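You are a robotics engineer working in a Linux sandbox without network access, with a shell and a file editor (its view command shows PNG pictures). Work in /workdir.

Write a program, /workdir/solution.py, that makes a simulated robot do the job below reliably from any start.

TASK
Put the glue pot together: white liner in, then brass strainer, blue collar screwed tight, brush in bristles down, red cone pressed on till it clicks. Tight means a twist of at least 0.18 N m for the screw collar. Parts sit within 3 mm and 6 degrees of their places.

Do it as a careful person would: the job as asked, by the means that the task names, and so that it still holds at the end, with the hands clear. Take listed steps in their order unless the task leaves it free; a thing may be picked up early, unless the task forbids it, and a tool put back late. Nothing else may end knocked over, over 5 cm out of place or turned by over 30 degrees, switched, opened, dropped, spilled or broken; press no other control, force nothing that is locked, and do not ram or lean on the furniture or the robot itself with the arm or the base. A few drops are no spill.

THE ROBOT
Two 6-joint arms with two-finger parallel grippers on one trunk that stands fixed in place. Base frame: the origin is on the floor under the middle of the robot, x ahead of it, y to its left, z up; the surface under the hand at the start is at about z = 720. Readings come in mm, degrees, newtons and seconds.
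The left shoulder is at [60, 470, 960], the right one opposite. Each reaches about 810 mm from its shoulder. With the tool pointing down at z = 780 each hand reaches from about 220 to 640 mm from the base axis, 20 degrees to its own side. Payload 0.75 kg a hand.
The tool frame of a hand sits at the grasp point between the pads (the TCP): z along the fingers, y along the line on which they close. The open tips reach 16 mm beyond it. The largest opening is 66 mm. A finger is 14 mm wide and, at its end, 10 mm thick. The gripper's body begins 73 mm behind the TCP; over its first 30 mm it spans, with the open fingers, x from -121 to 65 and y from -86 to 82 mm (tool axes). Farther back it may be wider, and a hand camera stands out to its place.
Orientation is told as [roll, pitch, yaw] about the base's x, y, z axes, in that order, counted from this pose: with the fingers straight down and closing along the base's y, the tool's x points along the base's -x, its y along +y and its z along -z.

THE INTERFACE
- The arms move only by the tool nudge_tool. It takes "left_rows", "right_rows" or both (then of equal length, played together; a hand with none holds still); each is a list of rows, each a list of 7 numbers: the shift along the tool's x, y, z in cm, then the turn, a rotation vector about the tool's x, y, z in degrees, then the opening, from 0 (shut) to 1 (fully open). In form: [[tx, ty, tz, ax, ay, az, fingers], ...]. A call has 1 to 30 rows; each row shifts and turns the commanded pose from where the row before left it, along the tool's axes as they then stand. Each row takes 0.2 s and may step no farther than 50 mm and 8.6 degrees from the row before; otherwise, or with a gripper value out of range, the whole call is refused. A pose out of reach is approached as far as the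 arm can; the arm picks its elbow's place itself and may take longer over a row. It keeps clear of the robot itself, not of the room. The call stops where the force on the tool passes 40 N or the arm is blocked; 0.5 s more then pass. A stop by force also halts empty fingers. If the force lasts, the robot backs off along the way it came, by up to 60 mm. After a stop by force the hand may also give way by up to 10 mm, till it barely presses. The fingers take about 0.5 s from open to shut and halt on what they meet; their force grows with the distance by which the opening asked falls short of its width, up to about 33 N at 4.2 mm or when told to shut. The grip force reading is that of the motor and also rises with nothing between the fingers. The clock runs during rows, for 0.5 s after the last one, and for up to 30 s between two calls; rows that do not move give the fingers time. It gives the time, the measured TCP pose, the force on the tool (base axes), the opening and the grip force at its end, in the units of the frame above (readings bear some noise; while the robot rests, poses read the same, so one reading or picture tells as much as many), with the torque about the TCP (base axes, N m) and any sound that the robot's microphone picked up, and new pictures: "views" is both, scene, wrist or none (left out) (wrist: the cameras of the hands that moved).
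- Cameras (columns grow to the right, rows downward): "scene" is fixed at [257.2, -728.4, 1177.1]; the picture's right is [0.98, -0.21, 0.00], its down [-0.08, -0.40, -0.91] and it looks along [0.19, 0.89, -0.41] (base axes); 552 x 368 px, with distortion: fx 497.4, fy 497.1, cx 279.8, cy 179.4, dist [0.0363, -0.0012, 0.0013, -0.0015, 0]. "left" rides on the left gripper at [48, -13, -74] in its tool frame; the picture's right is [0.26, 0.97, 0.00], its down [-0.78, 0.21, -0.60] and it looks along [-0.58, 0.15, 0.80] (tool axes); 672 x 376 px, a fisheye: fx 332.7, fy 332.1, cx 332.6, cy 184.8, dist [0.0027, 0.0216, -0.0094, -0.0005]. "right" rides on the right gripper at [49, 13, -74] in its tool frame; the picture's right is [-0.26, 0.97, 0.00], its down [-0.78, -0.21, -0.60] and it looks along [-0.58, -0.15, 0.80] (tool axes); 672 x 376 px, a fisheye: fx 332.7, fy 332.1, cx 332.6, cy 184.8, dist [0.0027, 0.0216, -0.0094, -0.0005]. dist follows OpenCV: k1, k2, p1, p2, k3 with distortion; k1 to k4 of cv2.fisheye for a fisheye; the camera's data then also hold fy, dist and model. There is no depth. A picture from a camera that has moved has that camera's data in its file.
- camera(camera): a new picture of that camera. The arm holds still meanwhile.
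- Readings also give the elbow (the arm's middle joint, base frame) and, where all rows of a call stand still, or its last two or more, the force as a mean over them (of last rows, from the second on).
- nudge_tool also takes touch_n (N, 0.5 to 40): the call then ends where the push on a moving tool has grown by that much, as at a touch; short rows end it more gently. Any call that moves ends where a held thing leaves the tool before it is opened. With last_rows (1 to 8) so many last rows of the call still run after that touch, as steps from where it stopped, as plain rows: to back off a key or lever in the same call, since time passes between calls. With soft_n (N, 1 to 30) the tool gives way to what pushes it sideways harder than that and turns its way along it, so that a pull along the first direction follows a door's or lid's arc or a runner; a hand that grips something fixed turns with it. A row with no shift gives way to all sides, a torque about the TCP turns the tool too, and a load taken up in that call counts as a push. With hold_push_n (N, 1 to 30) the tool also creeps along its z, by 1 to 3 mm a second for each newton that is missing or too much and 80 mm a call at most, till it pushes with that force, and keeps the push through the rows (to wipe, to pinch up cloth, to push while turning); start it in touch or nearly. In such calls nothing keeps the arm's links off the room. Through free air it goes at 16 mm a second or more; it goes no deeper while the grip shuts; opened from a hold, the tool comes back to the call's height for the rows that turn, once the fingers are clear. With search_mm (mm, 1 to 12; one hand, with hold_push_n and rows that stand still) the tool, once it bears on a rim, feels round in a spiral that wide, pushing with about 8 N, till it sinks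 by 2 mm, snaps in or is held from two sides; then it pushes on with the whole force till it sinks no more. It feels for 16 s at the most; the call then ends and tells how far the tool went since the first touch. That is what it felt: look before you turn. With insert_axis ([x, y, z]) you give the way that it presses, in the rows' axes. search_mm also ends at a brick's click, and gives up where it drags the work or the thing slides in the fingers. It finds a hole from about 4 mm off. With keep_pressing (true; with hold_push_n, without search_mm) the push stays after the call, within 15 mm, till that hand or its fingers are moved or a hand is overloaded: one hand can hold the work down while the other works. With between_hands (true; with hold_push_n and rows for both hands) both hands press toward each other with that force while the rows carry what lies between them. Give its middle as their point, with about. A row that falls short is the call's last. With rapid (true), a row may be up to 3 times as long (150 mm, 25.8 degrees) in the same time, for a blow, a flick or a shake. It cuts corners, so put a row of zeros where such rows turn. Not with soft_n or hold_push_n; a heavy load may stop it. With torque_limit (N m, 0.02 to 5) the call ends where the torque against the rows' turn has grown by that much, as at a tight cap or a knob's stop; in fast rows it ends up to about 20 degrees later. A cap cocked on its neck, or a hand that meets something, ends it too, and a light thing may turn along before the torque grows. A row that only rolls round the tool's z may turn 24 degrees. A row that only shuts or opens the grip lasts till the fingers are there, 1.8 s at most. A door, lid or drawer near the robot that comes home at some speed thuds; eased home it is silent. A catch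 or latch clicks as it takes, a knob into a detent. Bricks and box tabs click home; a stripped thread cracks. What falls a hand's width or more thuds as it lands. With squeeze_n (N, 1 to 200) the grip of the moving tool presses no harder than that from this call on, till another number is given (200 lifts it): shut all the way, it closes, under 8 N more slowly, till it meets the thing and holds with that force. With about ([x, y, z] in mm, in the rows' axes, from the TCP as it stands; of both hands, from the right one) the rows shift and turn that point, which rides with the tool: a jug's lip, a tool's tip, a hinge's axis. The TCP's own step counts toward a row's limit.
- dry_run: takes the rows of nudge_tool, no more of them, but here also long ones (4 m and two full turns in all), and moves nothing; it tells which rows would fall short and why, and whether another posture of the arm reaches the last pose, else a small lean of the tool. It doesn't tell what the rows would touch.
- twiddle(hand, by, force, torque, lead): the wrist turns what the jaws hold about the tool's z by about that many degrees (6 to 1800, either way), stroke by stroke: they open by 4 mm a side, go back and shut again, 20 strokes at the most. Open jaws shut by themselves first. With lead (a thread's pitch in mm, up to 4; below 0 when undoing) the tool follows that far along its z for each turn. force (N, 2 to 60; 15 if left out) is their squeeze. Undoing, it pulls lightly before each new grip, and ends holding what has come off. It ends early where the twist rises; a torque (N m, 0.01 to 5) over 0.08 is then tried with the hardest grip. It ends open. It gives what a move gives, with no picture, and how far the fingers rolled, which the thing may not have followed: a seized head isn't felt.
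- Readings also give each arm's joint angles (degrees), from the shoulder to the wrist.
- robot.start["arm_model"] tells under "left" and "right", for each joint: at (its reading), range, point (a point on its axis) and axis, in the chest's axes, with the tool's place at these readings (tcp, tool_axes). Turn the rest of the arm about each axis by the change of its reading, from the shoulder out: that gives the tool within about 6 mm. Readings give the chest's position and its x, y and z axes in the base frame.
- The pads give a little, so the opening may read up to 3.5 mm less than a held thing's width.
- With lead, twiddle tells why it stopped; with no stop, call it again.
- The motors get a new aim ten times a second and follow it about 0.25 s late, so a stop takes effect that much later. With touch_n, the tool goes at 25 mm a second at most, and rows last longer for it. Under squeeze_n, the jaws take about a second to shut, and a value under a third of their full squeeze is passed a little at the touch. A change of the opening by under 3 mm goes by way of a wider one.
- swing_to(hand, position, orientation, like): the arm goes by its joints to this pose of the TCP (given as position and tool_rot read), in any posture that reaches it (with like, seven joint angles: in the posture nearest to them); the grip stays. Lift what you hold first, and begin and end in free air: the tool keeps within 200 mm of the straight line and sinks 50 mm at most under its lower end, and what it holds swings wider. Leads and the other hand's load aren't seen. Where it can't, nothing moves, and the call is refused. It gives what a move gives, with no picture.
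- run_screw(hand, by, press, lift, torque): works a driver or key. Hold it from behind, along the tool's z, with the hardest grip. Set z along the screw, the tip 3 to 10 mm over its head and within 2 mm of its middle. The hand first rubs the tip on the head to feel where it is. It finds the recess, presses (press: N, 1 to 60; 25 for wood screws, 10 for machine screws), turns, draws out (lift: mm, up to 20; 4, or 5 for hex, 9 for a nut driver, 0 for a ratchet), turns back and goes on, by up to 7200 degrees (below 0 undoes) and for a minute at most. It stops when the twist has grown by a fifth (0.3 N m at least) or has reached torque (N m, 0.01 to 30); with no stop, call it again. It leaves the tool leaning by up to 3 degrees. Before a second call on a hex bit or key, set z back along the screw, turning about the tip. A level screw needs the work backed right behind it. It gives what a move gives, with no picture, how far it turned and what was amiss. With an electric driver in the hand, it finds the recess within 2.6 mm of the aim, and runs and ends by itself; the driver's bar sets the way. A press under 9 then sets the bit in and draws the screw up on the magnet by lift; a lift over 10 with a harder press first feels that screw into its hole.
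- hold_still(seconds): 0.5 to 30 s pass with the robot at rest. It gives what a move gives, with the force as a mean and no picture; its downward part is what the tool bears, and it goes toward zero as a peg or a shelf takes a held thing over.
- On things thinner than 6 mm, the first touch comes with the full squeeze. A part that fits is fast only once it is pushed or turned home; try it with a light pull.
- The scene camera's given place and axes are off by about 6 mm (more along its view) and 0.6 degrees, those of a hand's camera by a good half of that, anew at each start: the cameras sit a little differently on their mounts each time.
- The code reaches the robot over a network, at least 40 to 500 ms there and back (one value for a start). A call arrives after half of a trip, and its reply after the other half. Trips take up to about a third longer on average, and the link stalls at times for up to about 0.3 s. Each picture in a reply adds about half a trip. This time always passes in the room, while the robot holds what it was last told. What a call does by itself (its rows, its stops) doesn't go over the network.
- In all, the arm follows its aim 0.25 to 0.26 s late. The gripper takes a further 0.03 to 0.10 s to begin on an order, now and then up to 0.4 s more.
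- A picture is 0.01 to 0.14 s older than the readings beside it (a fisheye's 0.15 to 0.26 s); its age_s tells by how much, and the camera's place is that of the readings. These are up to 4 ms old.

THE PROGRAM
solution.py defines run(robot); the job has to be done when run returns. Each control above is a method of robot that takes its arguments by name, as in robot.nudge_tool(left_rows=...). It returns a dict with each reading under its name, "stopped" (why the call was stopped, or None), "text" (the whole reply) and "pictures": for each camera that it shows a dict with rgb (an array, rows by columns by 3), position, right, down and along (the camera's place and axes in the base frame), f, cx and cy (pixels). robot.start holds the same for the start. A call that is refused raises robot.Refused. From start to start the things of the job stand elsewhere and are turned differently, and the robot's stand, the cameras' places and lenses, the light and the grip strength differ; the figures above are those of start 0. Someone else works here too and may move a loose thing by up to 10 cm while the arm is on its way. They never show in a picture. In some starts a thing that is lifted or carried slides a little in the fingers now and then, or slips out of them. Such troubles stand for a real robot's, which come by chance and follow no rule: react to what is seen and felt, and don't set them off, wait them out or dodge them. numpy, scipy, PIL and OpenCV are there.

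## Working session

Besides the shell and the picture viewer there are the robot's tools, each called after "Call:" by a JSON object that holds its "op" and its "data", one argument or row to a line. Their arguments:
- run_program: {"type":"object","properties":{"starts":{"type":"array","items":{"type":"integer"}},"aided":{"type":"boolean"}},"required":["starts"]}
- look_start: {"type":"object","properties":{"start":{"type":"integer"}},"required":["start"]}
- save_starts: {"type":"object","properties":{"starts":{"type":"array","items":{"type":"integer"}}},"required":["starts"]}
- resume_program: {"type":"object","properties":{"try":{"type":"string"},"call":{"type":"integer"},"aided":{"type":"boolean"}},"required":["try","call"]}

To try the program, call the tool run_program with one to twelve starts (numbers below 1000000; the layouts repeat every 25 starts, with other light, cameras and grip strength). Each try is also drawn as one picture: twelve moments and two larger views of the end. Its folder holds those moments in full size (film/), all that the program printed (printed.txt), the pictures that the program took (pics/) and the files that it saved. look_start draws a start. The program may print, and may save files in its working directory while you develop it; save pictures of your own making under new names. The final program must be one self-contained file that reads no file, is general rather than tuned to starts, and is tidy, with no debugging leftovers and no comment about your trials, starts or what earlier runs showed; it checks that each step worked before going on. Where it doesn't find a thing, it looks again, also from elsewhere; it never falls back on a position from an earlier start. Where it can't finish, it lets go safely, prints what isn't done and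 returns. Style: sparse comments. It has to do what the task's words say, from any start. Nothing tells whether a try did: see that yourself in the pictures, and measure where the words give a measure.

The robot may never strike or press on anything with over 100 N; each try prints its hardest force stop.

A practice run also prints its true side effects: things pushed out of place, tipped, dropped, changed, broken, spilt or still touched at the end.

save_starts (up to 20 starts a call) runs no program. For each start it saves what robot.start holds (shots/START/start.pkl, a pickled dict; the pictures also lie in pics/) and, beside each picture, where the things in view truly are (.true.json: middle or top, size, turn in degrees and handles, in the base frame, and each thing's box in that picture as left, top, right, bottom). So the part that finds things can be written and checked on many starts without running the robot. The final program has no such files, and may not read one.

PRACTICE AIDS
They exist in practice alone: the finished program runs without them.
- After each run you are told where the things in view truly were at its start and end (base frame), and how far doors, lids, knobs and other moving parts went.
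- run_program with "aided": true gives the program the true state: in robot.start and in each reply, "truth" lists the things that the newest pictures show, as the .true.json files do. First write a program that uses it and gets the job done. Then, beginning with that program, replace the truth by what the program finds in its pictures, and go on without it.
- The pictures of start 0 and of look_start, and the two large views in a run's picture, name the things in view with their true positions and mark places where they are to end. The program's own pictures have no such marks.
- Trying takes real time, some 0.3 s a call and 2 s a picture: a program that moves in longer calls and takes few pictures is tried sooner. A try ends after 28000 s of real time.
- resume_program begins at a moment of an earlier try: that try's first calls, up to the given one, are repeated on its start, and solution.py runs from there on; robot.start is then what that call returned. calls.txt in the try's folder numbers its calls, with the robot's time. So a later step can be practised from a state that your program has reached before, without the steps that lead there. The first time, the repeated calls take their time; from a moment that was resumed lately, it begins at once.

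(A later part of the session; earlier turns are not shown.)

```bash
cd /workdir && cat build.sh && wc -l src/*.py dev/*.py && cat src/a_geo.py
```

```text
#!/bin/bash
cd /workdir
cat src/[a-y]_*.py > solution.py
for f in "$@"; do cat dev/$f.py >> solution.py; done
python -m py_compile solution.py
   291 src/a_geo.py
   283 src/b_see.py
    59 src/c_arm.py
   247 src/d_world.py
   172 src/e_rig.py
   138 src/f_plan.py
   332 src/g_job.py
    35 dev/arm0.py
    30 dev/base.py
    39 dev/cal0.py
    39 dev/cal1.py
    20 dev/cal2.py
    16 dev/fing0.py
    39 dev/fing1.py
    33 dev/fing2.py
     6 dev/h1.py
     8 dev/h2.py
     9 dev/h3.py
    11 dev/h4.py
    17 dev/h5.py
    19 dev/h6.py
     5 dev/h7.py
    20 dev/h8.py
    27 dev/kin.py
    20 dev/lag.py
     8 dev/lib.py
    19 dev/mont.py
    21 dev/p0.py
    24 dev/t1.py
     9 dev/truth.py
    79 dev/vis0.py
    17 dev/w0.py
   119 dev/z_dev.py
    13 dev/z_ramp.py
    43 dev/z_x1.py
    22 dev/z_x2.py
  2289 total
"""Assembles the glue pot: liner, strainer, screw collar, brush and cone cap.

All parts are turned shapes. Their outlines are fitted to the pictures, and one Kalman
filter draws from these fits both the places of the parts and the errors of arms and cameras.
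Units: mm, degrees, newtons.
"""
from collections import namedtuple
from functools import reduce
from itertools import combinations, product

import cv2
import numpy as np
from scipy.spatial import ConvexHull, cKDTree

TABLE = 720.0
RAD = np.pi / 180
UP = np.array([0.0, 0.0, 1.0])
DOWN = np.diag([-1.0, 1.0, -1.0])
HANDS = ("left", "right")


class Trouble(Exception):
    """A step has failed, but may be tried again."""


class GiveUp(Exception):
    """The job cannot be finished."""


def other(hand):
    return HANDS[hand == "left"]


def rot(vector):
    return cv2.Rodrigues(np.asarray(vector, float) * RAD)[0]


def rotvec(matrix):
    skew = np.array([matrix[2, 1] - matrix[1, 2], matrix[0, 2] - matrix[2, 0], matrix[1, 0] - matrix[0, 1]]) / 2
    if np.trace(matrix) > 2.99:
        return skew / RAD
    return cv2.Rodrigues(matrix)[0].ravel() / RAD


def squared_up(matrix):
    u, _, vt = np.linalg.svd(np.asarray(matrix, float))
    return u @ vt


def unit(vector):
    return vector / (np.linalg.norm(vector, axis=-1, keepdims=True) + 1e-12)


def angle(a, b):
    return np.arccos(np.clip(unit(a) @ unit(b), -1, 1)) / RAD


def bearing(vector):
    return np.arctan2(vector[1], vector[0]) / RAD


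def turn_onto(a, b):
    return rot(unit(np.cross(a, b)) * angle(a, b))


def axes_along(axis, side):
    across = unit(side - (side @ axis) * axis)
    return np.column_stack([np.cross(across, axis), across, axis])


def carried(offset):
    """Maps a small shift and turn at one point to those at a point this far from it."""
    out = np.eye(6)
    out[:3, 3:] = np.cross(np.eye(3), offset).T * RAD
    return out


def turned(matrix):
    return np.kron(np.eye(2), matrix)


def spaced(count):
    return (np.arange(count) + 0.5) / count


class Shape:
    """A turned part. Profile rows: radius, height, whether that circle shows as an edge. Slope: of its axis when lying."""

    def __init__(self, profile, patches, slope=0):
        table = np.array(profile, float)
        self.r, self.z, self.shows = table[:, 0], table[:, 1], table[:, 2] > 0
        self.radius, self.height = self.r.max(), self.z.max()
        self.patches, self.slope = np.array(patches, float), slope
        steps = set(zip(np.maximum(self.r[1:], self.r[:-1]), np.maximum(self.z[1:], self.z[:-1])))
        self.bulk = np.array([a for a in steps if not any(b != a and b[0] >= a[0] and b[1] >= a[1] for b in steps)]).T
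        self.hull = np.array([[r * np.cos(phi), r * np.sin(phi), z] for r, top in self.bulk.T
                              for z in (0, top / 2, top) for phi in 2 * np.pi * spaced(12)])

    def lying(self, heading):
        return rot([0, 0, heading]) @ rot([0, 90 - self.slope, 0])

    def resting(self, place, frame):
        """Where the foot is when the part rests with these axes on the place."""
        axis = frame[:, 2]
        return place - axis * [1, 1, 0] * self.height / 2 + (self.r * np.hypot(*axis[:2]) - self.z * axis[2]).max() * UP

    def hides(self, points, eye):
        """Which of the points (in the part's frame) the part hides from the eye."""
        ray = unit(eye - points)
        (x, y, z), (dx, dy, dz) = points.T[:, :, None], ray.T[:, :, None]
        r0, r1, z0, z1 = self.r[:-1], self.r[1:], self.z[:-1], self.z[1:]
        flat = z0 == z1
        t = (z0[flat] - z) / np.where(np.abs(dz) < 1e-9, 1e-9, dz)
        r = np.hypot(x + t * dx, y + t * dy)
        hidden = ((t > 0.8) & ((r - r0[flat]) * (r - r1[flat]) < 0)).any(1)
        r0, r1, z0, z1 = r0[~flat], r1[~flat], z0[~flat], z1[~flat]
        slope = (r1 - r0) / (z1 - z0)
        r = r0 + slope * (z - z0) - 0.15 * np.sign(z1 - z0)
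        a = dx * dx + dy * dy - (slope * dz) ** 2 + 1e-12
        b = x * dx + y * dy - r * slope * dz
        disc = b * b - a * (x * x + y * y - r * r)
        for sign in (-1, 1):
            t = (sign * np.sqrt(np.abs(disc)) - b) / a
            hidden |= ((disc > 0) & (t > 0.8) & ((z + t * dz - z0) * (z + t * dz - z1) < 0)).any(1)
        return hidden

    def outline(self, eye, step):
        """Points and tangents of the rims and flanks that show from the eye."""
        points, tangents = [], []
        for r, z in zip(self.r[self.shows], self.z[self.shows]):
            phi = 2 * np.pi * spaced(max(12, int(2 * np.pi * r / step)))
            points.append(np.c_[r * np.cos(phi), r * np.sin(phi), np.full(len(phi), z)])
            tangents.append(np.c_[-np.sin(phi), np.cos(phi), np.zeros(len(phi))])
        for r0, r1, z0, z1 in zip(self.r, self.r[1:], self.z, self.z[1:]):
            if z1 - z0 < 4:
                continue
            ratio = (r0 + (r1 - r0) * (eye[2] - z0) / (z1 - z0)) / (np.hypot(*eye[:2]) + 1e-9)
            if abs(ratio) >= 1:
                continue
            share = spaced(max(1, int(0.8 * (z1 - z0) / step)))[:, None]
            for phi in np.arctan2(eye[1], eye[0]) + np.array([-1, 1]) * np.arccos(ratio):
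                low, high = (np.array([r * np.cos(phi), r * np.sin(phi), z]) for r, z in ((r0, z0), (r1, z1)))
                points.append(low + share * (high - low))
                tangents.append(np.tile(unit(high - low), (len(share), 1)))
        points, tangents = np.vstack(points), np.vstack(tangents)
        seen = ~self.hides(points, eye)
        return points[seen], tangents[seen]

    def distance(self, points):
        """How far the points (in the part's frame) are from the part, taken as solid from its foot up."""
        r, z = np.hypot(points[..., :1], points[..., 1:2]), points[..., 2:]
        gaps = np.stack([r - self.bulk[0], np.maximum(z - self.bulk[1], -z)])
        return (np.linalg.norm(np.maximum(gaps, 0), axis=0) + np.minimum(gaps.max(0), 0)).min(-1)

    def skin(self, azimuth, grown=0.0):
        """Points on the coloured patches that face the azimuth, or beside the flanks if grown."""
        r, z = self.patches.T
        turns = np.array([-90, 90] if grown else [-55, -25, 0, 25, 55]) * RAD
        phi = np.asarray(azimuth)[..., None] + np.repeat(turns, len(r))
        r, z = np.tile(r + grown, len(turns)), np.tile(z, len(turns))
        return np.stack([r * np.cos(phi), r * np.sin(phi), z + 0 * phi], -1)


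SHAPES = {
    "pot": Shape([(0, 0, 0), (58.5, 0, 1), (58.5, 12.6, 1), (25.8, 12.6, 1), (26, 67.2, 1), (26, 77, 1),
                  (22.7, 77, 1), (22.7, 10, 0), (0, 10, 0)],
                 [(54, 12.6), (46, 12.6), (36, 12.6), (26, 22), (26, 60)]),
    "liner": Shape([(0, 0, 0), (22.2, 2, 1), (22.2, 60.5, 0), (25.4, 60.5, 1), (25.4, 70.4, 1), (19, 70.4, 1),
                    (19, 3, 0), (0, 3, 0)],
                   [(22, 10), (22, 25), (22, 40), (25, 65), (22, 70.4)], slope=3),
    "strainer": Shape([(0, 0, 0), (18.5, 2, 1), (18.5, 61.4, 0), (24.8, 61.4, 1), (24.8, 69.4, 1),
                       (16.8, 69.4, 1), (16.8, 3, 0), (0, 3, 0)],
                      [(18, 10), (18, 25), (18, 40), (24.5, 65), (21, 69.4)], slope=6),
    "collar": Shape([(0, 0, 0), (29.6, 0, 1), (29.6, 29.7, 1), (17.3, 29.7, 1), (17.3, 38.5, 0), (16.3, 39.6, 1),
                     (12.1, 39.6, 1), (12.1, 26, 0), (0, 26, 0)],
                    [(29, 7), (29, 20), (26, 29.7), (21, 29.7), (15, 39.6)]),
    "brush": Shape([(0, 0, 0), (8.6, 2.5, 1), (8.6, 21, 0), (7.6, 21, 0), (7.6, 40, 0), (6.7, 40, 0), (6.7, 78.5, 0),
                    (15.4, 78.5, 0), (15.4, 80.5, 1), (7.9, 80.5, 1), (7.9, 110.5, 0), (6.5, 113.5, 1), (0, 113.5, 0)],
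                   [(8, 10), (6.5, 50), (7.5, 92), (7.5, 104), (3, 113.5)], slope=5),
    "cone": Shape([(0, 0, 0), (21, 0, 1), (21, 16, 0), (12.4, 56, 1), (0, 56, 0)],
                  [(21, 7), (20, 20), (17, 34), (14, 48), (6, 56)], slope=-12),
    "holder": Shape([(0, 0, 0), (29.6, 0, 0), (29.6, 6.2, 1), (13.3, 6.2, 1), (13.3, 57.6, 1), (11.2, 57.6, 1),
                     (11.2, 6, 0), (0, 6, 0)],
                    [(27, 6.2), (23, 6.2), (18, 6.2), (13, 25), (13, 45)]),
}


class Solid:
    """A convex piece of the hand, in the tool frame. A finger's piece has a side and moves with the opening."""

    def __init__(self, corners, side=0):
        corners = np.array(corners, float) * [1, side or 1, 1]
        self.way = np.array([0, side / 2, 0])
        self.planes = np.unique(ConvexHull(corners).equations.round(6), axis=0)
        self.points = np.vstack([np.linspace(a, b, 2 + int(np.linalg.norm(b - a) / 18))
                                 for a, b in combinations(corners, 2) if np.isclose(a, b, atol=20).any()])

    def hides(self, points, eye, opening):
        height = (points - opening * self.way) @ self.planes[:, :3].T + self.planes[:, 3]
        rate = (eye - points) @ self.planes[:, :3].T
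        crossing = -height / np.where(np.abs(rate) < 1e-9, 1e-9, rate)
        enters = np.where(rate < 0, crossing, 0).max(1)
        return np.maximum(enters, 0) < np.where(rate >= 0, crossing, 1).min(1)


FINGER_TIP = np.array([3.0, 0.0, 10.0])
FINGER_EDGE = np.array([[16.8, 19.7, -25], [8.6, 1.9, 16], [8.6, 0.1, 16], [-1.2, 0.1, 16], [-18.5, 4.7, -35]])
BLADE = [[9.4, -0.4, 16.8], [9.4, 2.6, 16.8], [-2, -0.4, 16.8], [-2, 2.6, 16.8],
         [25, 5, -55], [24, 34, -55], [-26, 6, -55], [-26, 34, -55]]
KNUCKLE = [[x, y, z] for x, z in ((20, -36), (31, -47), (33, -62), (20, -75), (0, -55)) for y in (4, 37)]
FINGERS = [Solid(corners, side) for corners in (BLADE, KNUCKLE) for side in (-1, 1)]
BODY = [Solid(list(product(*spans))) for spans in (
    ((-42, 36), (-87, 87), (-104, -70)),  # rail
    ((30, 66), (-28, 28), (-92, -60)),  # camera
    ((-123, -25), (-28, 28), (-150, -85)),  # bracket
    ((-32, 32), (-34, 34), (-230, -100)))]  # wrist


def hand_points(opening):
    return np.vstack([solid.points + opening * solid.way for solid in FINGERS + BODY])


class Chain:
    """The six joints of one arm."""
    USED = [0, 1, 3, 4, 5, 6]

    def __init__(self, model, chest):
        self.rest = np.array(model["at"])[self.USED]
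        self.points = np.array(model["point"])[self.USED] + chest
        self.axes = unit(np.array(model["axis"])[self.USED])
        self.limits = np.array(model["range"])[self.USED]
        self.tcp = np.array(model["tcp"]) + chest
        self.frame = squared_up(np.array(model["tool_axes"]).T)
        self.shoulder = self.points[1]
        self.wrist = (self.points[4] - self.tcp) @ self.frame
        self.links = np.linalg.norm(np.diff(self.points[[1, 2, 4]], axis=0), axis=1)
        self.senses = np.round([self.axes[0, 2], 1, 1, self.axes[3] @ unit(self.points[4] - self.points[2]),
                                1, self.axes[5] @ self.frame[:, 2]])
        self.zero = self.rest[:3] - self.arm_angles(self.points[4])

    def forward(self, q):
        """The tool's position and axes, and how each joint shifts and turns them."""
        turn, shift, axes, points = np.eye(3), np.zeros(3), [], []
        for axis, point, change in zip(self.axes, self.points, q - self.rest):
            axes.append(turn @ axis)
            points.append(turn @ point + shift)
            step = rot(axis * change)
            shift = shift + turn @ (point - step @ point)
            turn = turn @ step
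        position, axes = turn @ self.tcp + shift, np.array(axes)
        return position, turn @ self.frame, np.vstack([np.cross(axes, position - points).T * RAD, axes.T])

    def inverse(self, position, frame, q):
        """Joint angles near q for the pose, and by how much they miss it."""
        q = np.array(q, float)
        for _ in range(40):
            at, axes, jacobian = self.forward(q)
            miss = np.r_[position - at, rotvec(frame @ axes.T)]
            if np.abs(miss).max() < 2e-3:
                break
            step = np.linalg.solve(jacobian.T @ jacobian + 1e-3 * np.eye(6), jacobian.T @ miss)
            q += step * min(1, 15 / np.abs(step).max())
        return q, np.abs(miss).max()

    def arm_angles(self, wrist):
        """The first three joints for this place of the wrist, but for a constant."""
        (x, y, z), (upper, fore) = wrist - self.shoulder, self.links
        span = np.clip(np.linalg.norm([x, y, z]), 50, upper + fore - 0.1)
        lift = np.arctan2(z, np.hypot(x, y)) + np.arccos((upper ** 2 + span ** 2 - fore ** 2) / (2 * upper * span))
        bend = np.arccos((upper ** 2 + fore ** 2 - span ** 2) / (2 * upper * fore))
        return np.array([np.arctan2(y, x), -lift, -bend]) / RAD * self.senses[:3]

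    def posture(self, position, frame):
        """Rough joint angles for the pose, with the elbow up and the forearm rolled least."""
        q = np.zeros(6)
        q[:3] = self.zero + self.arm_angles(position + frame @ self.wrist)
        turns = [rot(axis * change) for axis, change in zip(self.axes, q - self.rest)]
        m = (reduce(np.matmul, turns) @ self.frame).T @ frame
        sense = np.sign(m[0, 2] + 1e-9)
        q[3:] = np.array([np.arctan2(sense * m[1, 2], sense * m[0, 2]), sense * np.arccos(np.clip(m[2, 2], -1, 1)),
                          np.arctan2(sense * m[2, 1], -sense * m[2, 0])]) / RAD * self.senses[3:]
        return q

    def stretch(self, position, frame):
        return np.linalg.norm(position + frame @ self.wrist - self.shoulder)

    def weight_moments(self, q):
        position, frame, jacobian = self.forward(q)
        return -(carried(frame @ [0, 0, -110]) @ jacobian)[2] / RAD / 300
```

```bash
cd /workdir && cat src/b_see.py
```

```text
def tool_frame(angles):
    roll, pitch, yaw = angles
    return rot([0, 0, yaw]) @ rot([0, pitch, 0]) @ rot([roll, 0, 0]) @ DOWN


def ramp(value, low, high):
    return np.clip((value - low) / (high - low), 0, 1)


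class View:
    """One picture, with the best known place of its camera."""

    def __init__(self, camera, picture):
        self.camera = camera
        self.eye = np.array(picture["position"], float)
        self.axes = squared_up(np.array([picture["right"], picture["down"], picture["along"]]).T)
        self.focal = np.array([picture["f"], picture.get("fy", picture["f"])])
        self.centre = np.array([picture["cx"], picture["cy"]])
        self.dist = np.array(picture.get("dist", np.zeros(5)), float)
        self.fisheye = picture.get("model") == "fisheye"
        self.image = cv2.GaussianBlur(np.asarray(picture["rgb"], np.float32), (0, 0), 0.7)
        self.size = np.array(self.image.shape[1::-1])
        soft = np.sqrt(cv2.GaussianBlur(self.image, (0, 0), 1.3) + 4)
        self.slopes = [cv2.Sobel(soft, -1, *order) / 8 for order in ((1, 0), (0, 1))]
        self.hands = []
        self.tints = {}

    def pixels(self, points):
        x, y, z = np.moveaxis((points - self.eye) @ self.axes, -1, 0)
        k = self.dist
        if self.fisheye:
            r = np.hypot(x, y) + 1e-9
            t = np.minimum(np.arctan2(r, z), 1.45)
            s = t * t
            gain = t * (1 + s * (k[0] + s * (k[1] + s * (k[2] + s * k[3])))) / r
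            return np.stack([x * gain, y * gain], -1) * self.focal + self.centre
        x, y = (np.clip(v / np.maximum(z, 1), -1.5, 1.5) for v in (x, y))
        s = x * x + y * y
        gain = 1 + s * (k[0] + s * (k[1] + s * k[4]))
        return np.stack([x * gain + 2 * k[2] * x * y + k[3] * (s + 2 * x * x),
                         y * gain + 2 * k[3] * x * y + k[2] * (s + 2 * y * y)], -1) * self.focal + self.centre

    def inside(self, pixels, margin=3):
        return ((pixels > margin) & (pixels < self.size - 1 - margin)).all(-1)

    @staticmethod
    def sample(image, pixels):
        return cv2.remap(image, pixels.astype(np.float32), None, cv2.INTER_LINEAR, borderMode=cv2.BORDER_REPLICATE)

    def normals(self, points, tangents):
        pixels = self.pixels(points)
        along = unit(self.pixels(points + 0.05 * tangents) - pixels)
        return pixels, np.c_[along[:, 1], -along[:, 0]]

    def pull(self, points, normals):
        """How far each point's image moves along its normal per mm of x, y and z."""
        pixels = self.pixels(points)
        return np.stack([((self.pixels(points + 0.05 * e) - pixels) * normals).sum(1) / 0.05 for e in np.eye(3)], 1)

    def profiles(self, pixels, normals, reach, image):
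        steps = np.arange(-reach - 1, reach + 1.01, 0.5)
        line = pixels[:, None] + normals[:, None] * steps[:, None]
        along = np.c_[-normals[:, 1], normals[:, 0]][:, None]
        values = sum(self.sample(image, line + k * along) for k in (-1.5, 0, 1.5)) / 3
        return steps[1:-1], values[:, 2:] - values[:, :-2], values[:, 1:-1]

    @staticmethod
    def peaks(steps, strength, reach):
        inner = strength[:, 1:-1]
        score = (inner >= strength[:, 2:]) * (inner >= strength[:, :-2]) * np.minimum(inner, 20 + 0.15 * inner)
        score = score * np.exp(-0.5 * (steps[1:-1] / (0.6 * reach)) ** 2)
        rows, best = np.arange(len(score)), score.argmax(1) + 1
        a, b, c = (strength[rows, best + k] for k in (-1, 0, 1))
        found = score.max(1) > 0
        return steps[best] + found * 0.25 * (a - c) / np.minimum(a - 2 * b + c, -1e-6), b * found, (rows, best)

    def edges(self, pixels, normals, reach):
        """Offset to the nearest edge along each normal, its clearness, and its signed contrast."""
        steps, change, level = self.profiles(pixels, normals, reach, self.image)
        offset, strength, at = self.peaks(steps, np.linalg.norm(change, axis=2), reach)
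        clear = ramp(strength / np.sqrt(level[at].mean(1) + 10), 0.35, 1.0)
        return offset, clear, np.tanh(change[at].mean(1) / 25)

    def behind_hands(self, points):
        hidden = np.zeros(len(points), bool)
        for solids, position, frame, opening in self.hands:
            for solid in solids:
                hidden |= solid.hides((points - position) @ frame, (self.eye - position) @ frame, opening)
        return hidden

    def tint(self, name):
        """How well each pixel matches the colour of the part."""
        if not self.tints:
            self.tints = colour_maps(self.image, self.table_colour())
        return self.tints[name]

    def table_colour(self):
        grid = np.stack(np.meshgrid(np.arange(380, 600, 10), np.arange(-250, 260, 10), [TABLE]), -1).reshape(-1, 3)
        pixels = self.pixels(grid)
        pixels = pixels[self.inside(pixels) & ~self.behind_hands(grid)]
        colours = self.sample(self.image, pixels[None])[0] if len(pixels) > 40 else self.image[::6, ::6].reshape(-1, 3)
        colours = colours + 3
        grey = colours.max(1) < 1.45 * colours.min(1)
        colours = colours[grey] if grey.sum() > 20 else colours
        return np.median(colours[colours.sum(1) <= np.percentile(colours.sum(1), 70)], axis=0)


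def colour_maps(image, table):
    balanced = (image + 3) * (table.mean() / table).astype(np.float32)
    hue, saturation, value = np.moveaxis(cv2.cvtColor(balanced, cv2.COLOR_RGB2HSV), -1, 0)
    bright = value / table.mean()

    def near(centre, width):
        return ramp(np.abs((hue - centre + 180) % 360 - 180), 1.5 * width, width)

    maps = {
        "pot": near(150, 30) * ramp(saturation, 0.12, 0.24),
        "liner": ramp(saturation, 0.32, 0.22) * ramp(bright, 1.8, 2.5),
        "strainer": near(44, 12) * ramp(saturation, 0.35, 0.55),
        "collar": near(217, 14) * ramp(saturation, 0.3, 0.45),
        "brush": near(32, 11) * ramp(saturation, 0.2, 0.33) * ramp(bright, 0.9, 1.3),
        "cone": near(1, 12) * ramp(saturation, 0.3, 0.45),
        "holder": ramp(saturation, 0.25, 0.15) * ramp(bright, 1.2, 1.8),
    }
    return {name: value.astype(np.float32) for name, value in maps.items()}


class Sighting:
    """The pose of one part as fitted to one picture. Others are the (shape, base, frame) that may hide it."""

    def __init__(self, view, name, base, frame, others):
        self.view, self.name, self.shape, self.others = view, name, SHAPES[name], others
        self.base, self.frame = np.array(base, float), frame
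        self.count, self.match, self.colour, self.promise = 0, 0.0, 0.0, 0.0
        self.information, self.gradient = np.zeros((6, 6)), np.zeros(6)

    def sure(self):
        return self.count >= 40 and self.match > 0.7 and self.colour > (0.1 if self.name == "holder" else 0.3)

    def fair(self):
        return self.count >= 25 and self.match > 0.55

    def showing(self, points):
        view = self.view
        seen = view.inside(view.pixels(points)) & ~view.behind_hands(points)
        for shape, base, frame in self.others:
            seen &= ~shape.hides((points - base) @ frame, (view.eye - base) @ frame)
        return seen

    def outline(self):
        eye = (self.view.eye - self.base) @ self.frame
        step = 3 * np.linalg.norm(eye - [0, 0, self.shape.height / 2]) / self.view.focal[0]
        points, tangents = self.shape.outline(eye, step)
        points, tangents = points @ self.frame.T + self.base, tangents @ self.frame.T
        seen = self.showing(points)
        return points[seen], tangents[seen]

    def skin(self):
        eye = (self.view.eye - self.base) @ self.frame
        points = self.shape.skin(np.arctan2(eye[1], eye[0]))
        points = points[~self.shape.hides(points + 1.5 * unit(eye - points), eye)] @ self.frame.T + self.base
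        return points[self.showing(points)]

    def slide(self, directions, reach):
        """Shifts the part within the two directions to where edges and colour agree best."""
        view, (points, tangents), skin = self.view, self.outline(), self.skin()
        if len(points) < 12:
            return self
        keep = slice(None, None, 1 + len(points) // 120)
        points, normals = points[keep], view.normals(points[keep], tangents[keep])[1]
        step = 1.8 * np.linalg.norm(points.mean(0) - view.eye) / view.focal[0]
        span = np.arange(-min(int(reach / step) + 1, 20), min(int(reach / step) + 1, 20) + 1) * step
        shifts = np.stack(np.meshgrid(span, span), -1).reshape(-1, 2) @ directions
        pixels = view.pixels(points + shifts[:, None])
        slope = sum(view.sample(view.slopes[k], pixels) * normals[:, k, None] for k in (0, 1))
        score = (np.minimum(np.linalg.norm(slope, axis=2), 0.6) * view.inside(pixels)).mean(1) / 0.6
        if len(skin):
            score += 0.3 * view.sample(view.tint(self.name), view.pixels(skin + shifts[:, None])).mean(1)
        score -= 0.03 * np.linalg.norm(shifts, axis=1) / reach
        self.base, self.promise = self.base + shifts[score.argmax()], score.max()
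        return self

    def fit(self, spread, reaches=(5, 4, 3, 2, 2)):
        """Draws the outline onto the edges; spread is the covariance of shift and turn."""
        view, moved, glow = self.view, np.zeros(7), 0.0
        prior = np.zeros((7, 7))
        prior[:6, :6], prior[6, 6] = np.linalg.inv(spread), 1 / 0.25 ** 2
        for reach in reaches:
            points, tangents = self.outline()
            self.count = len(points)
            if self.count < 12:
                self.match = 0.0
                return self
            pixels, normals = view.normals(points, tangents)
            offset, clear, contrast = view.edges(pixels, normals, reach)
            pull = view.pull(points, normals)
            jacobian = np.c_[pull, np.cross(points - self.base, pull) * RAD, -contrast]
            miss, step = offset + glow * contrast, np.zeros(7)
            for _ in range(4):
                weight = clear / (1 + ((miss - jacobian @ step) / (reach / 4)) ** 2)
                normal, target = jacobian.T @ (jacobian * weight[:, None]), jacobian.T @ (weight * miss)
                step = np.linalg.solve(normal + prior, target - prior @ moved)
            moved += step
            self.base, self.frame, glow = self.base + step[:3], rot(step[3:6]) @ self.frame, moved[6]
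        self.match = float((clear * ramp(np.abs(miss - jacobian @ step), 1.2, 0.6)).mean())
        skin = self.skin()
        self.colour = float(view.sample(view.tint(self.name), view.pixels(skin)[None]).mean()) if len(skin) > 3 else 0.5
        target = target - normal @ step
        share = normal[:6, 6] / (normal[6, 6] + prior[6, 6])
        self.information = normal[:6, :6] - np.outer(share, normal[6, :6])
        self.gradient = target[:6] - share * (target[6] - prior[6, 6] * glow)
        return self


def may_hide(front, back, eye):
    ray = unit(back - eye)
    return np.linalg.norm(np.cross(front - eye, ray)) < 170 and (front - back) @ ray < 130


def candidates(view, name, height, upright):
    """Places on the table where the colours suit the part."""
    shape, step = SHAPES[name], 5
    xs, ys = np.arange(160, 780, step), np.arange(-560, 580, step)
    places = np.stack(np.meshgrid(xs, ys, [height], indexing="ij"), -1).reshape(-1, 3)
    usable = np.flatnonzero(view.inside(view.pixels(places + [0, 0, shape.height / 2]), -15))
    if not len(usable):
        return []
    towards = view.eye - places[usable]
    azimuth, tint = np.arctan2(towards[:, 1], towards[:, 0]), cv2.GaussianBlur(view.tint(name), (0, 0), 1.5)
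    if upright:
        on, beside = shape.skin(azimuth), shape.skin(azimuth, 14)
    else:
        ring = np.c_[np.cos(2 * np.pi * spaced(12)), np.sin(2 * np.pi * spaced(12)), np.zeros(12)]
        on, beside = (ring * size + 0.9 * shape.radius * UP for size in (0.6 * shape.radius, 75))
    on, beside = view.pixels(places[usable, None] + on), view.pixels(places[usable, None] + beside)
    score = np.zeros(len(places), np.float32)
    score[usable] = ((view.sample(tint, on) * view.inside(on, 0)).mean(1)
                     - (0.3 if name == "pot" else 0.8) * view.sample(tint, beside).mean(1))
    score, found = score.reshape(len(xs), len(ys)), []
    while len(found) < 3 and score.max() > 0.2:
        i, j = np.unravel_index(score.argmax(), score.shape)
        found.append(np.array([xs[i], ys[j], height], float))
        score[np.hypot(xs[:, None] - xs[i], ys - ys[j]) < 35] = 0
    return found


def finger_outline(opening):
    points, tangents = [], []
    for side in (-1, 1):
        corners = FINGER_EDGE * [1, side, 1] + [0, side * opening / 2, 0]
        for start, end, count in zip(corners, corners[1:], (30, 2, 10, 30)):
            points.append(start + spaced(count)[:, None] * (end - start))
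            tangents.append(np.tile(-side * unit(end - start), (count, 1)))
    return np.vstack(points), np.vstack(tangents)


def camera_shift(views, opening):
    """How far a hand camera sits from its nominal place, judged by the fingers in views placed in the tool frame."""
    view, (points, tangents) = views[0], finger_outline(opening)
    normals = view.normals(points, tangents)[1]
    greys = [np.log(v.image.mean(2) + 10) * 60 for v in views]
    slopes = [[cv2.Sobel(cv2.GaussianBlur(g, (0, 0), 1.2), -1, *order) / 8 for order in ((1, 0), (0, 1))]
              for g in greys]
    shift = np.zeros(3)
    for step, counts in ((0.8, (11, 11, 20)), (0.3, (4, 4, 8))):
        grid = np.stack(np.meshgrid(*[np.arange(-n, n + 1) * step for n in counts]), -1).reshape(-1, 3)
        shifts = shift + grid @ view.axes.T
        pixels = view.pixels(points - shifts[:, None])
        across = [sum(view.sample(pair[k], pixels) * normals[:, k] for k in (0, 1)) for pair in slopes]
        score = sum(np.minimum(np.maximum(a, -0.5 * a), 3).mean(1) for a in across)
        shift = shifts[(score / len(views) - 0.002 * (shifts ** 2).sum(1)).argmax()]
    for reach in (3, 2, 2):
        pixels, normals = view.normals(points - shift, tangents)
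        pull, normal, target = -view.pull(points - shift, normals), np.eye(3), np.zeros(3)
        for grey in greys:
            steps, change, _ = view.profiles(pixels, normals, reach, grey)
            offset, strength, _ = view.peaks(steps, np.abs(change), reach)
            weight = ramp(strength, 1, 8) / (1 + (offset / (reach / 3)) ** 2) * view.inside(pixels)
            normal, target = normal + pull.T @ (pull * weight[:, None]), target + pull.T @ (weight * offset)
        shift = shift + np.linalg.solve(normal, target)
    return shift
```

```bash
cd /workdir && cat src/c_arm.py src/d_world.py
```

```text
class Arm:
    """One arm's readings and its command, which has to lead the joints by their friction."""
    SLACK = np.array([0.12, 0.0, 0.45, 0.13, 0.22, 0.15])
    STILL = np.array([0.02, 0.05, 0.05, 0.08, 0.06, 0.3])

    def __init__(self, hand, start):
        self.hand = hand
        self.chain = Chain(start["arm_model"][hand], np.array(start["chest position"]))
        self.side = np.sign(self.chain.shoulder[1])
        self.read(start)
        self.grip = 1.0
        self.resume()

    def read(self, reply):
        self.position = np.array(reply[self.hand + "_position"], float)
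        self.frame = tool_frame(reply[self.hand + "_tool_rot"])
        self.twist = float(reply[self.hand + "_wrist_torque"][2])
        self.opening = float(reply[self.hand + "_opening"])
        rough = np.array(reply[self.hand + "_joint angles"], float)[Chain.USED]
        self.q = self.chain.inverse(self.position, self.frame, rough)[0]

    def lead(self, q, sense):
        lead = self.SLACK * sense
        lead[1] = 0.68 * abs(self.chain.weight_moments(q)[1]) * (sense[1] - 1)
        return lead

    def resume(self):
        """After a stop the command lies where the arm is, with no lead on any joint."""
        self.aim, self.sense = self.q, np.eye(6)[1]

    def follow(self, path):
        """Rows that bring the joints along the path."""
        rows, last, rest = [], self.q, self.aim - self.q - self.lead(self.q, self.sense)
        for q in path:
            moving = np.abs(q - last) > self.STILL
            sense = np.where(moving, np.sign(q - last), self.sense)
            if not rows and (sense != self.sense).any():
                rows += self.rows_to(last + self.lead(last, sense) + rest)
            self.sense, last = sense, np.where(moving, q, last)
            if moving.any():
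                rows += self.rows_to(last + self.lead(last, sense) + rest)
        return rows

    def rows_to(self, aim):
        position, frame, _ = self.chain.forward(self.aim)
        end, turn, _ = self.chain.forward(aim)
        count = 1 + int(max(np.linalg.norm(end - position) / 40, np.linalg.norm(rotvec(frame.T @ turn)) / 7.5))
        rows = []
        for q in np.linspace(self.aim, aim, count + 1)[1:]:
            end, turn, _ = self.chain.forward(q)
            rows.append([*map(float, np.r_[(end - position) @ frame / 10, rotvec(frame.T @ turn)]), self.grip])
            position, frame = end, turn
        self.aim = aim
        return rows

    def rest(self, count):
        return [[0.0] * 6 + [self.grip]] * count


class Node:
    """A pose that is reckoned from that of its carrier."""

    def __init__(self, block, carrier, base, frame):
        self.block, self.carrier, self.base, self.frame = block, carrier, base, frame


class World:
    """A Kalman filter for the errors of arms and cameras and for the poses of the things."""
    ARM_SPREAD = [1.5] * 6 + [0.01, 0.7, 0.7, 2, 2, 0.01]
    WANDER = np.array([0.6] * 3 + [0.15] * 3)
    NAMES = ["table", "scene camera", "left camera", "right camera", *SHAPES]
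    SIZE = 36 + 6 * len(NAMES)

    def __init__(self, arms, start):
        self.arms, self.nodes, self.seen, self.round = arms, {}, {}, 0
        self.blocks = {hand: slice(18 * k, 18 * k + 18) for k, hand in enumerate(HANDS)}
        self.errors, self.spread = np.zeros(36), np.zeros((self.SIZE, self.SIZE))
        self.ground = np.zeros((0, 2))
        self.put("table", None, TABLE * UP, np.eye(3), [0.01, 0.01, 3, 0.05, 0.05, 0.01])
        view = View("scene", start["pictures"]["scene"])
        self.put("scene camera", None, view.eye, view.axes, [7] * 3 + [0.7] * 3)
        for hand, arm in arms.items():
            self.spread[self.blocks[hand], self.blocks[hand]] = np.diag(np.r_[self.ARM_SPREAD, self.WANDER] ** 2)
            view = View(hand, start["pictures"][hand])
            self.put(hand + " camera", hand, (view.eye - arm.position) @ arm.frame, arm.frame.T @ view.axes,
                     [4] * 3 + [0.4] * 3)

    def put(self, name, carrier, base, frame, sigmas):
        first = 36 + 6 * self.NAMES.index(name)
        block = slice(first, first + 6)
        self.nodes[name] = Node(block, carrier, np.array(base, float), frame)
        self.spread[block], self.spread[:, block] = 0, 0
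        self.loosen(name, sigmas)

    def loosen(self, name, sigmas):
        block = self.nodes[name].block
        self.spread[block, block] += np.diag(np.square(sigmas))

    def hand_over(self, name, carrier, sigmas):
        (base, frame, _), (origin, axes, _) = self.pose(name), self.pose(carrier)
        self.put(name, carrier, (base - origin) @ axes, axes.T @ frame, sigmas)

    def set_down(self, name, base, frame, doubt):
        """Notes that the thing rests on the table about here."""
        shape, axis = SHAPES[name], frame[:, 2]
        place, lies = (base + axis * shape.height / 2) * [1, 1, 0], abs(axis[2]) < 0.7
        frame = shape.lying(bearing(axis)) if lies else np.eye(3) if axis[2] > 0 else DOWN
        self.put(name, "table", shape.resting(place, frame), frame,
                 [doubt, doubt] + ([1, 2, 2, 20] if lies else [0.1] * 4))

    def forget(self, name):
        self.nodes.pop(name, None)
        self.seen.pop(name, None)

    def carrier(self, name):
        return self.nodes[name].carrier if name in self.nodes else None

    def things(self):
        return [name for name in SHAPES if name in self.nodes]

    def carried_by(self, carrier):
        return [name for name in self.things() if self.carrier(name) == carrier]

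    def pose(self, name):
        """Position and axes, and how the filter's state shifts and turns them."""
        effect = np.zeros((6, self.SIZE))
        if name is None:
            return np.zeros(3), np.eye(3), effect
        if name in HANDS:
            arm, (offset, flex, wander) = self.arms[name], self.errors[self.blocks[name]].reshape(3, 6)
            moments = arm.chain.weight_moments(arm.q)
            position, frame, jacobian = arm.chain.forward(arm.q + offset + flex * moments)
            effect[:, self.blocks[name]] = np.hstack([jacobian, jacobian * moments, np.eye(6)])
            return position + wander[:3], rot(wander[3:]) @ frame, effect
        node = self.nodes[name]
        origin, axes, effect = self.pose(node.carrier)
        effect = carried(axes @ node.base) @ effect
        effect[:, node.block] += turned(axes)
        return origin + axes @ node.base, axes @ node.frame, effect

    def relative(self, name, to):
        """Like pose, but as seen from another node and in its axes."""
        (base, frame, effect), (origin, axes, own) = self.pose(name), self.pose(to)
        return (base - origin) @ axes, axes.T @ frame, turned(axes.T) @ (effect - carried(base - origin) @ own)

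    def doubt(self, name, to):
        effect = self.relative(name, to)[2]
        return effect @ self.spread @ effect.T

    def offsets(self, hand):
        return self.errors[self.blocks[hand]][:6]

    def joints_for(self, hand, position, frame, near=None):
        """The joint readings at which the tool truly has this pose."""
        chain, (offset, flex, wander) = self.arms[hand].chain, self.errors[self.blocks[hand]].reshape(3, 6)
        near = chain.posture(position, frame) if near is None else near + offset
        q, miss = chain.inverse(position - wander[:3], rot(-wander[3:]) @ frame, near)
        if miss > 1:
            raise Trouble(f"the {hand} hand cannot reach that far")
        return q - offset - flex * chain.weight_moments(q - offset)

    def moved(self, hand, distance):
        block, keep = slice(self.blocks[hand].stop - 6, self.blocks[hand].stop), np.exp(-distance / 200 - 0.04 * min(distance, 1))
        self.errors[block] *= keep
        self.spread[block] *= keep
        self.spread[:, block] *= keep
        self.spread[block, block] += np.diag((1 - keep ** 2) * self.WANDER ** 2)
        for name in self.carried_by(hand):
            self.loosen(name, np.sqrt(min(distance, 100) / 100) * np.array([0.3, 0.1, 0.3, 0.3, 0.6, 0.3]))

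    def fuse(self, observe):
        total = np.zeros(self.SIZE)
        for _ in range(3):
            miss, effect, noise = observe()
            gain = np.linalg.solve(effect @ self.spread @ effect.T + noise, effect @ self.spread).T
            step = gain @ (miss + effect @ total) - total
            total += step
            self.errors += step[:36]
            for node in self.nodes.values():
                node.base, node.frame = node.base + step[node.block][:3], rot(step[node.block][3:]) @ node.frame
        keep = np.eye(self.SIZE) - gain @ effect
        self.spread = keep @ self.spread @ keep.T + gain @ noise @ gain.T

    def surprise(self, observe):
        miss, effect, noise = observe()
        return np.sqrt(miss @ np.linalg.solve(effect @ self.spread @ effect.T + noise, miss))

    def measure(self, sighting):
        """The sighting as a measurement of the thing's pose from the camera."""
        view, axes = sighting.view, turned(sighting.view.axes)
        base, axis = (sighting.base - view.eye) @ view.axes, sighting.frame[:, 2] @ view.axes
        noise = np.linalg.inv(axes.T @ sighting.information @ axes + 1e-4 * np.eye(6))
        rest = noise @ axes.T @ sighting.gradient
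        noise = noise * 0.05 * (2 + sighting.count / 12) / sighting.match ** 2
        noise[:3, :3] += np.outer(base, base) * 0.003 ** 2 + np.eye(3) * (0.1 ** 2 + 0.0006 ** 2 * base @ base)
        noise[3:, 3:] += np.eye(3) * 0.2 ** 2

        def observe():
            at, frame, effect = self.relative(sighting.name, view.camera + " camera")
            return np.r_[base - at, rotvec(turn_onto(frame[:, 2], axis))] + rest, effect, noise
        return observe

    def see_fingers(self, hand, views, opening):
        """Finds the camera's place on its hand from pictures of the empty fingers."""
        camera = self.nodes[hand + " camera"]
        for view in views:
            view.eye, view.axes = camera.base, camera.frame
        tips = (FINGER_TIP - camera.base - camera_shift(views, opening)) @ camera.frame

        def observe():
            at, _, effect = self.relative(hand, hand + " camera")
            lever = FINGER_TIP @ self.nodes[hand + " camera"].frame
            return tips - at - lever, (carried(lever) @ effect)[:3], np.diag([0.3, 0.4, 0.8]) ** 2
        self.fuse(observe)

    def aim_view(self, view):
        view.eye, view.axes, _ = self.pose(view.camera + " camera")
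        view.hands = [(FINGERS if hand == view.camera else FINGERS + BODY, *self.pose(hand)[:2], arm.opening)
                      for hand, arm in self.arms.items()]

    def sighting(self, view, name, base, frame):
        others = [(SHAPES[thing], *self.pose(thing)[:2]) for thing in self.things() if thing != name]
        return Sighting(view, name, base, frame, [o for o in others if may_hide(o[1], base, view.eye)])

    def track(self, view, name, slack=None):
        """Fits the thing near its expected pose; slack widens the search, in its carrier's axes."""
        base, frame, _ = self.pose(name)
        sighting, axes = self.sighting(view, name, base, frame), turned(view.axes)
        spread = axes @ self.doubt(name, view.camera + " camera") @ axes.T + np.diag([0.4] * 3 + [0.5] * 3) ** 2
        if slack is not None:
            axes = turned(self.pose(self.nodes[name].carrier)[1])
            spread = spread + axes @ np.diag(np.square(slack)) @ axes.T
        ray = unit(base - view.eye)
        across = np.linalg.svd(ray[None])[2][1:]
        reach = 3 * np.sqrt(np.linalg.eigvalsh(across @ spread[:3, :3] @ across.T)[-1])
        if reach / np.linalg.norm(base - view.eye) * view.focal[0] > 6:
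            sighting.slide(across, reach)
        return sighting.fit(4 * spread)

    def search(self, view, name, fallen):
        """Looks for the thing anywhere on the table: standing, or also lying and upside down."""
        shape, height, level, found = SHAPES[name], self.pose("table")[0][2], np.eye(3)[:2], []
        for place in candidates(view, name, height, True):
            for frame in (np.eye(3), DOWN)[:1 + fallen]:
                sighting = self.sighting(view, name, shape.resting(place, frame), frame).slide(level, 16)
                found.append(sighting.fit(np.diag([10, 10, 10, 3, 3, 1.0]) ** 2))
        for place in candidates(view, name, height, False) if fallen else ():
            guesses = [self.sighting(view, name, shape.resting(place, frame), frame).slide(level, 0.4 * shape.height + 5)
                       for frame in map(shape.lying, range(0, 360, 15))]
            for sighting in sorted(guesses, key=lambda s: -s.promise)[:4]:
                found.append(sighting.fit(np.diag([10, 10, 5, 3, 3, 10.0]) ** 2, (8, 6, 4, 3, 2, 2)))
        return max((s for s in found if s.sure()), key=lambda s: s.match, default=None)

    def accept(self, sighting, slack):
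        observe = self.measure(sighting)
        if self.surprise(observe) > 4.5:
            if not sighting.sure():
                return False
            self.loosen(sighting.name, slack)
        if self.surprise(observe) > 6:
            return False
        self.fuse(observe)
        self.seen[sighting.name] = self.round
        return True

    def notice(self, view, name, wanted, fallen):
        self.aim_view(view)
        carrier = self.carrier(name)
        sighting = self.track(view, name) if carrier else None
        if carrier in HANDS:
            slack = [5, 0.5, 6, 2, 8, 2]
            if not sighting.sure() and carrier == view.camera:
                sighting = max(sighting, self.track(view, name, slack), key=lambda s: s.match)
            return sighting.fair() and self.accept(sighting, slack)
        if carrier == "pot":
            return sighting.fair() and self.accept(sighting, [1, 1, 5, 2, 2, 0])
        if carrier:
            stands = abs(sighting.frame[2, 2]) > 0.7
            if sighting.fair() and self.accept(sighting, [40, 40, 0, 0, 0, 0] if stands else [20, 20, 1, 1, 1, 15]):
                return True
            if not wanted and sighting.count < 40:
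                return False
        sighting = self.search(view, name, wanted and fallen)
        if not sighting:
            return False
        if not carrier or self.surprise(self.measure(sighting)) > 4.5:
            self.set_down(name, sighting.base, sighting.frame, 80)
        return self.accept(sighting, np.zeros(6))

    def absorb(self, views, wanted=(), fallen=False):
        self.round += 1
        for name in self.carried_by("table"):
            self.loosen(name, [0.1, 0.1, 0, 0, 0, 0])
        for view in views:
            for name in sorted(SHAPES, key=lambda name: self.carrier(name) not in HANDS):
                self.notice(view, name, name in wanted, fallen)

    def note_ground(self):
        """Where things stand there is table, and none of the machine."""
        ring = np.c_[np.cos(2 * np.pi * spaced(8)), np.sin(2 * np.pi * spaced(8))]
        self.ground = np.vstack([self.ground, *(self.pose(name)[0][:2] + 15 * ring for name in self.carried_by("table"))])

    def shows(self, name):
        return self.seen.get(name) == self.round
```

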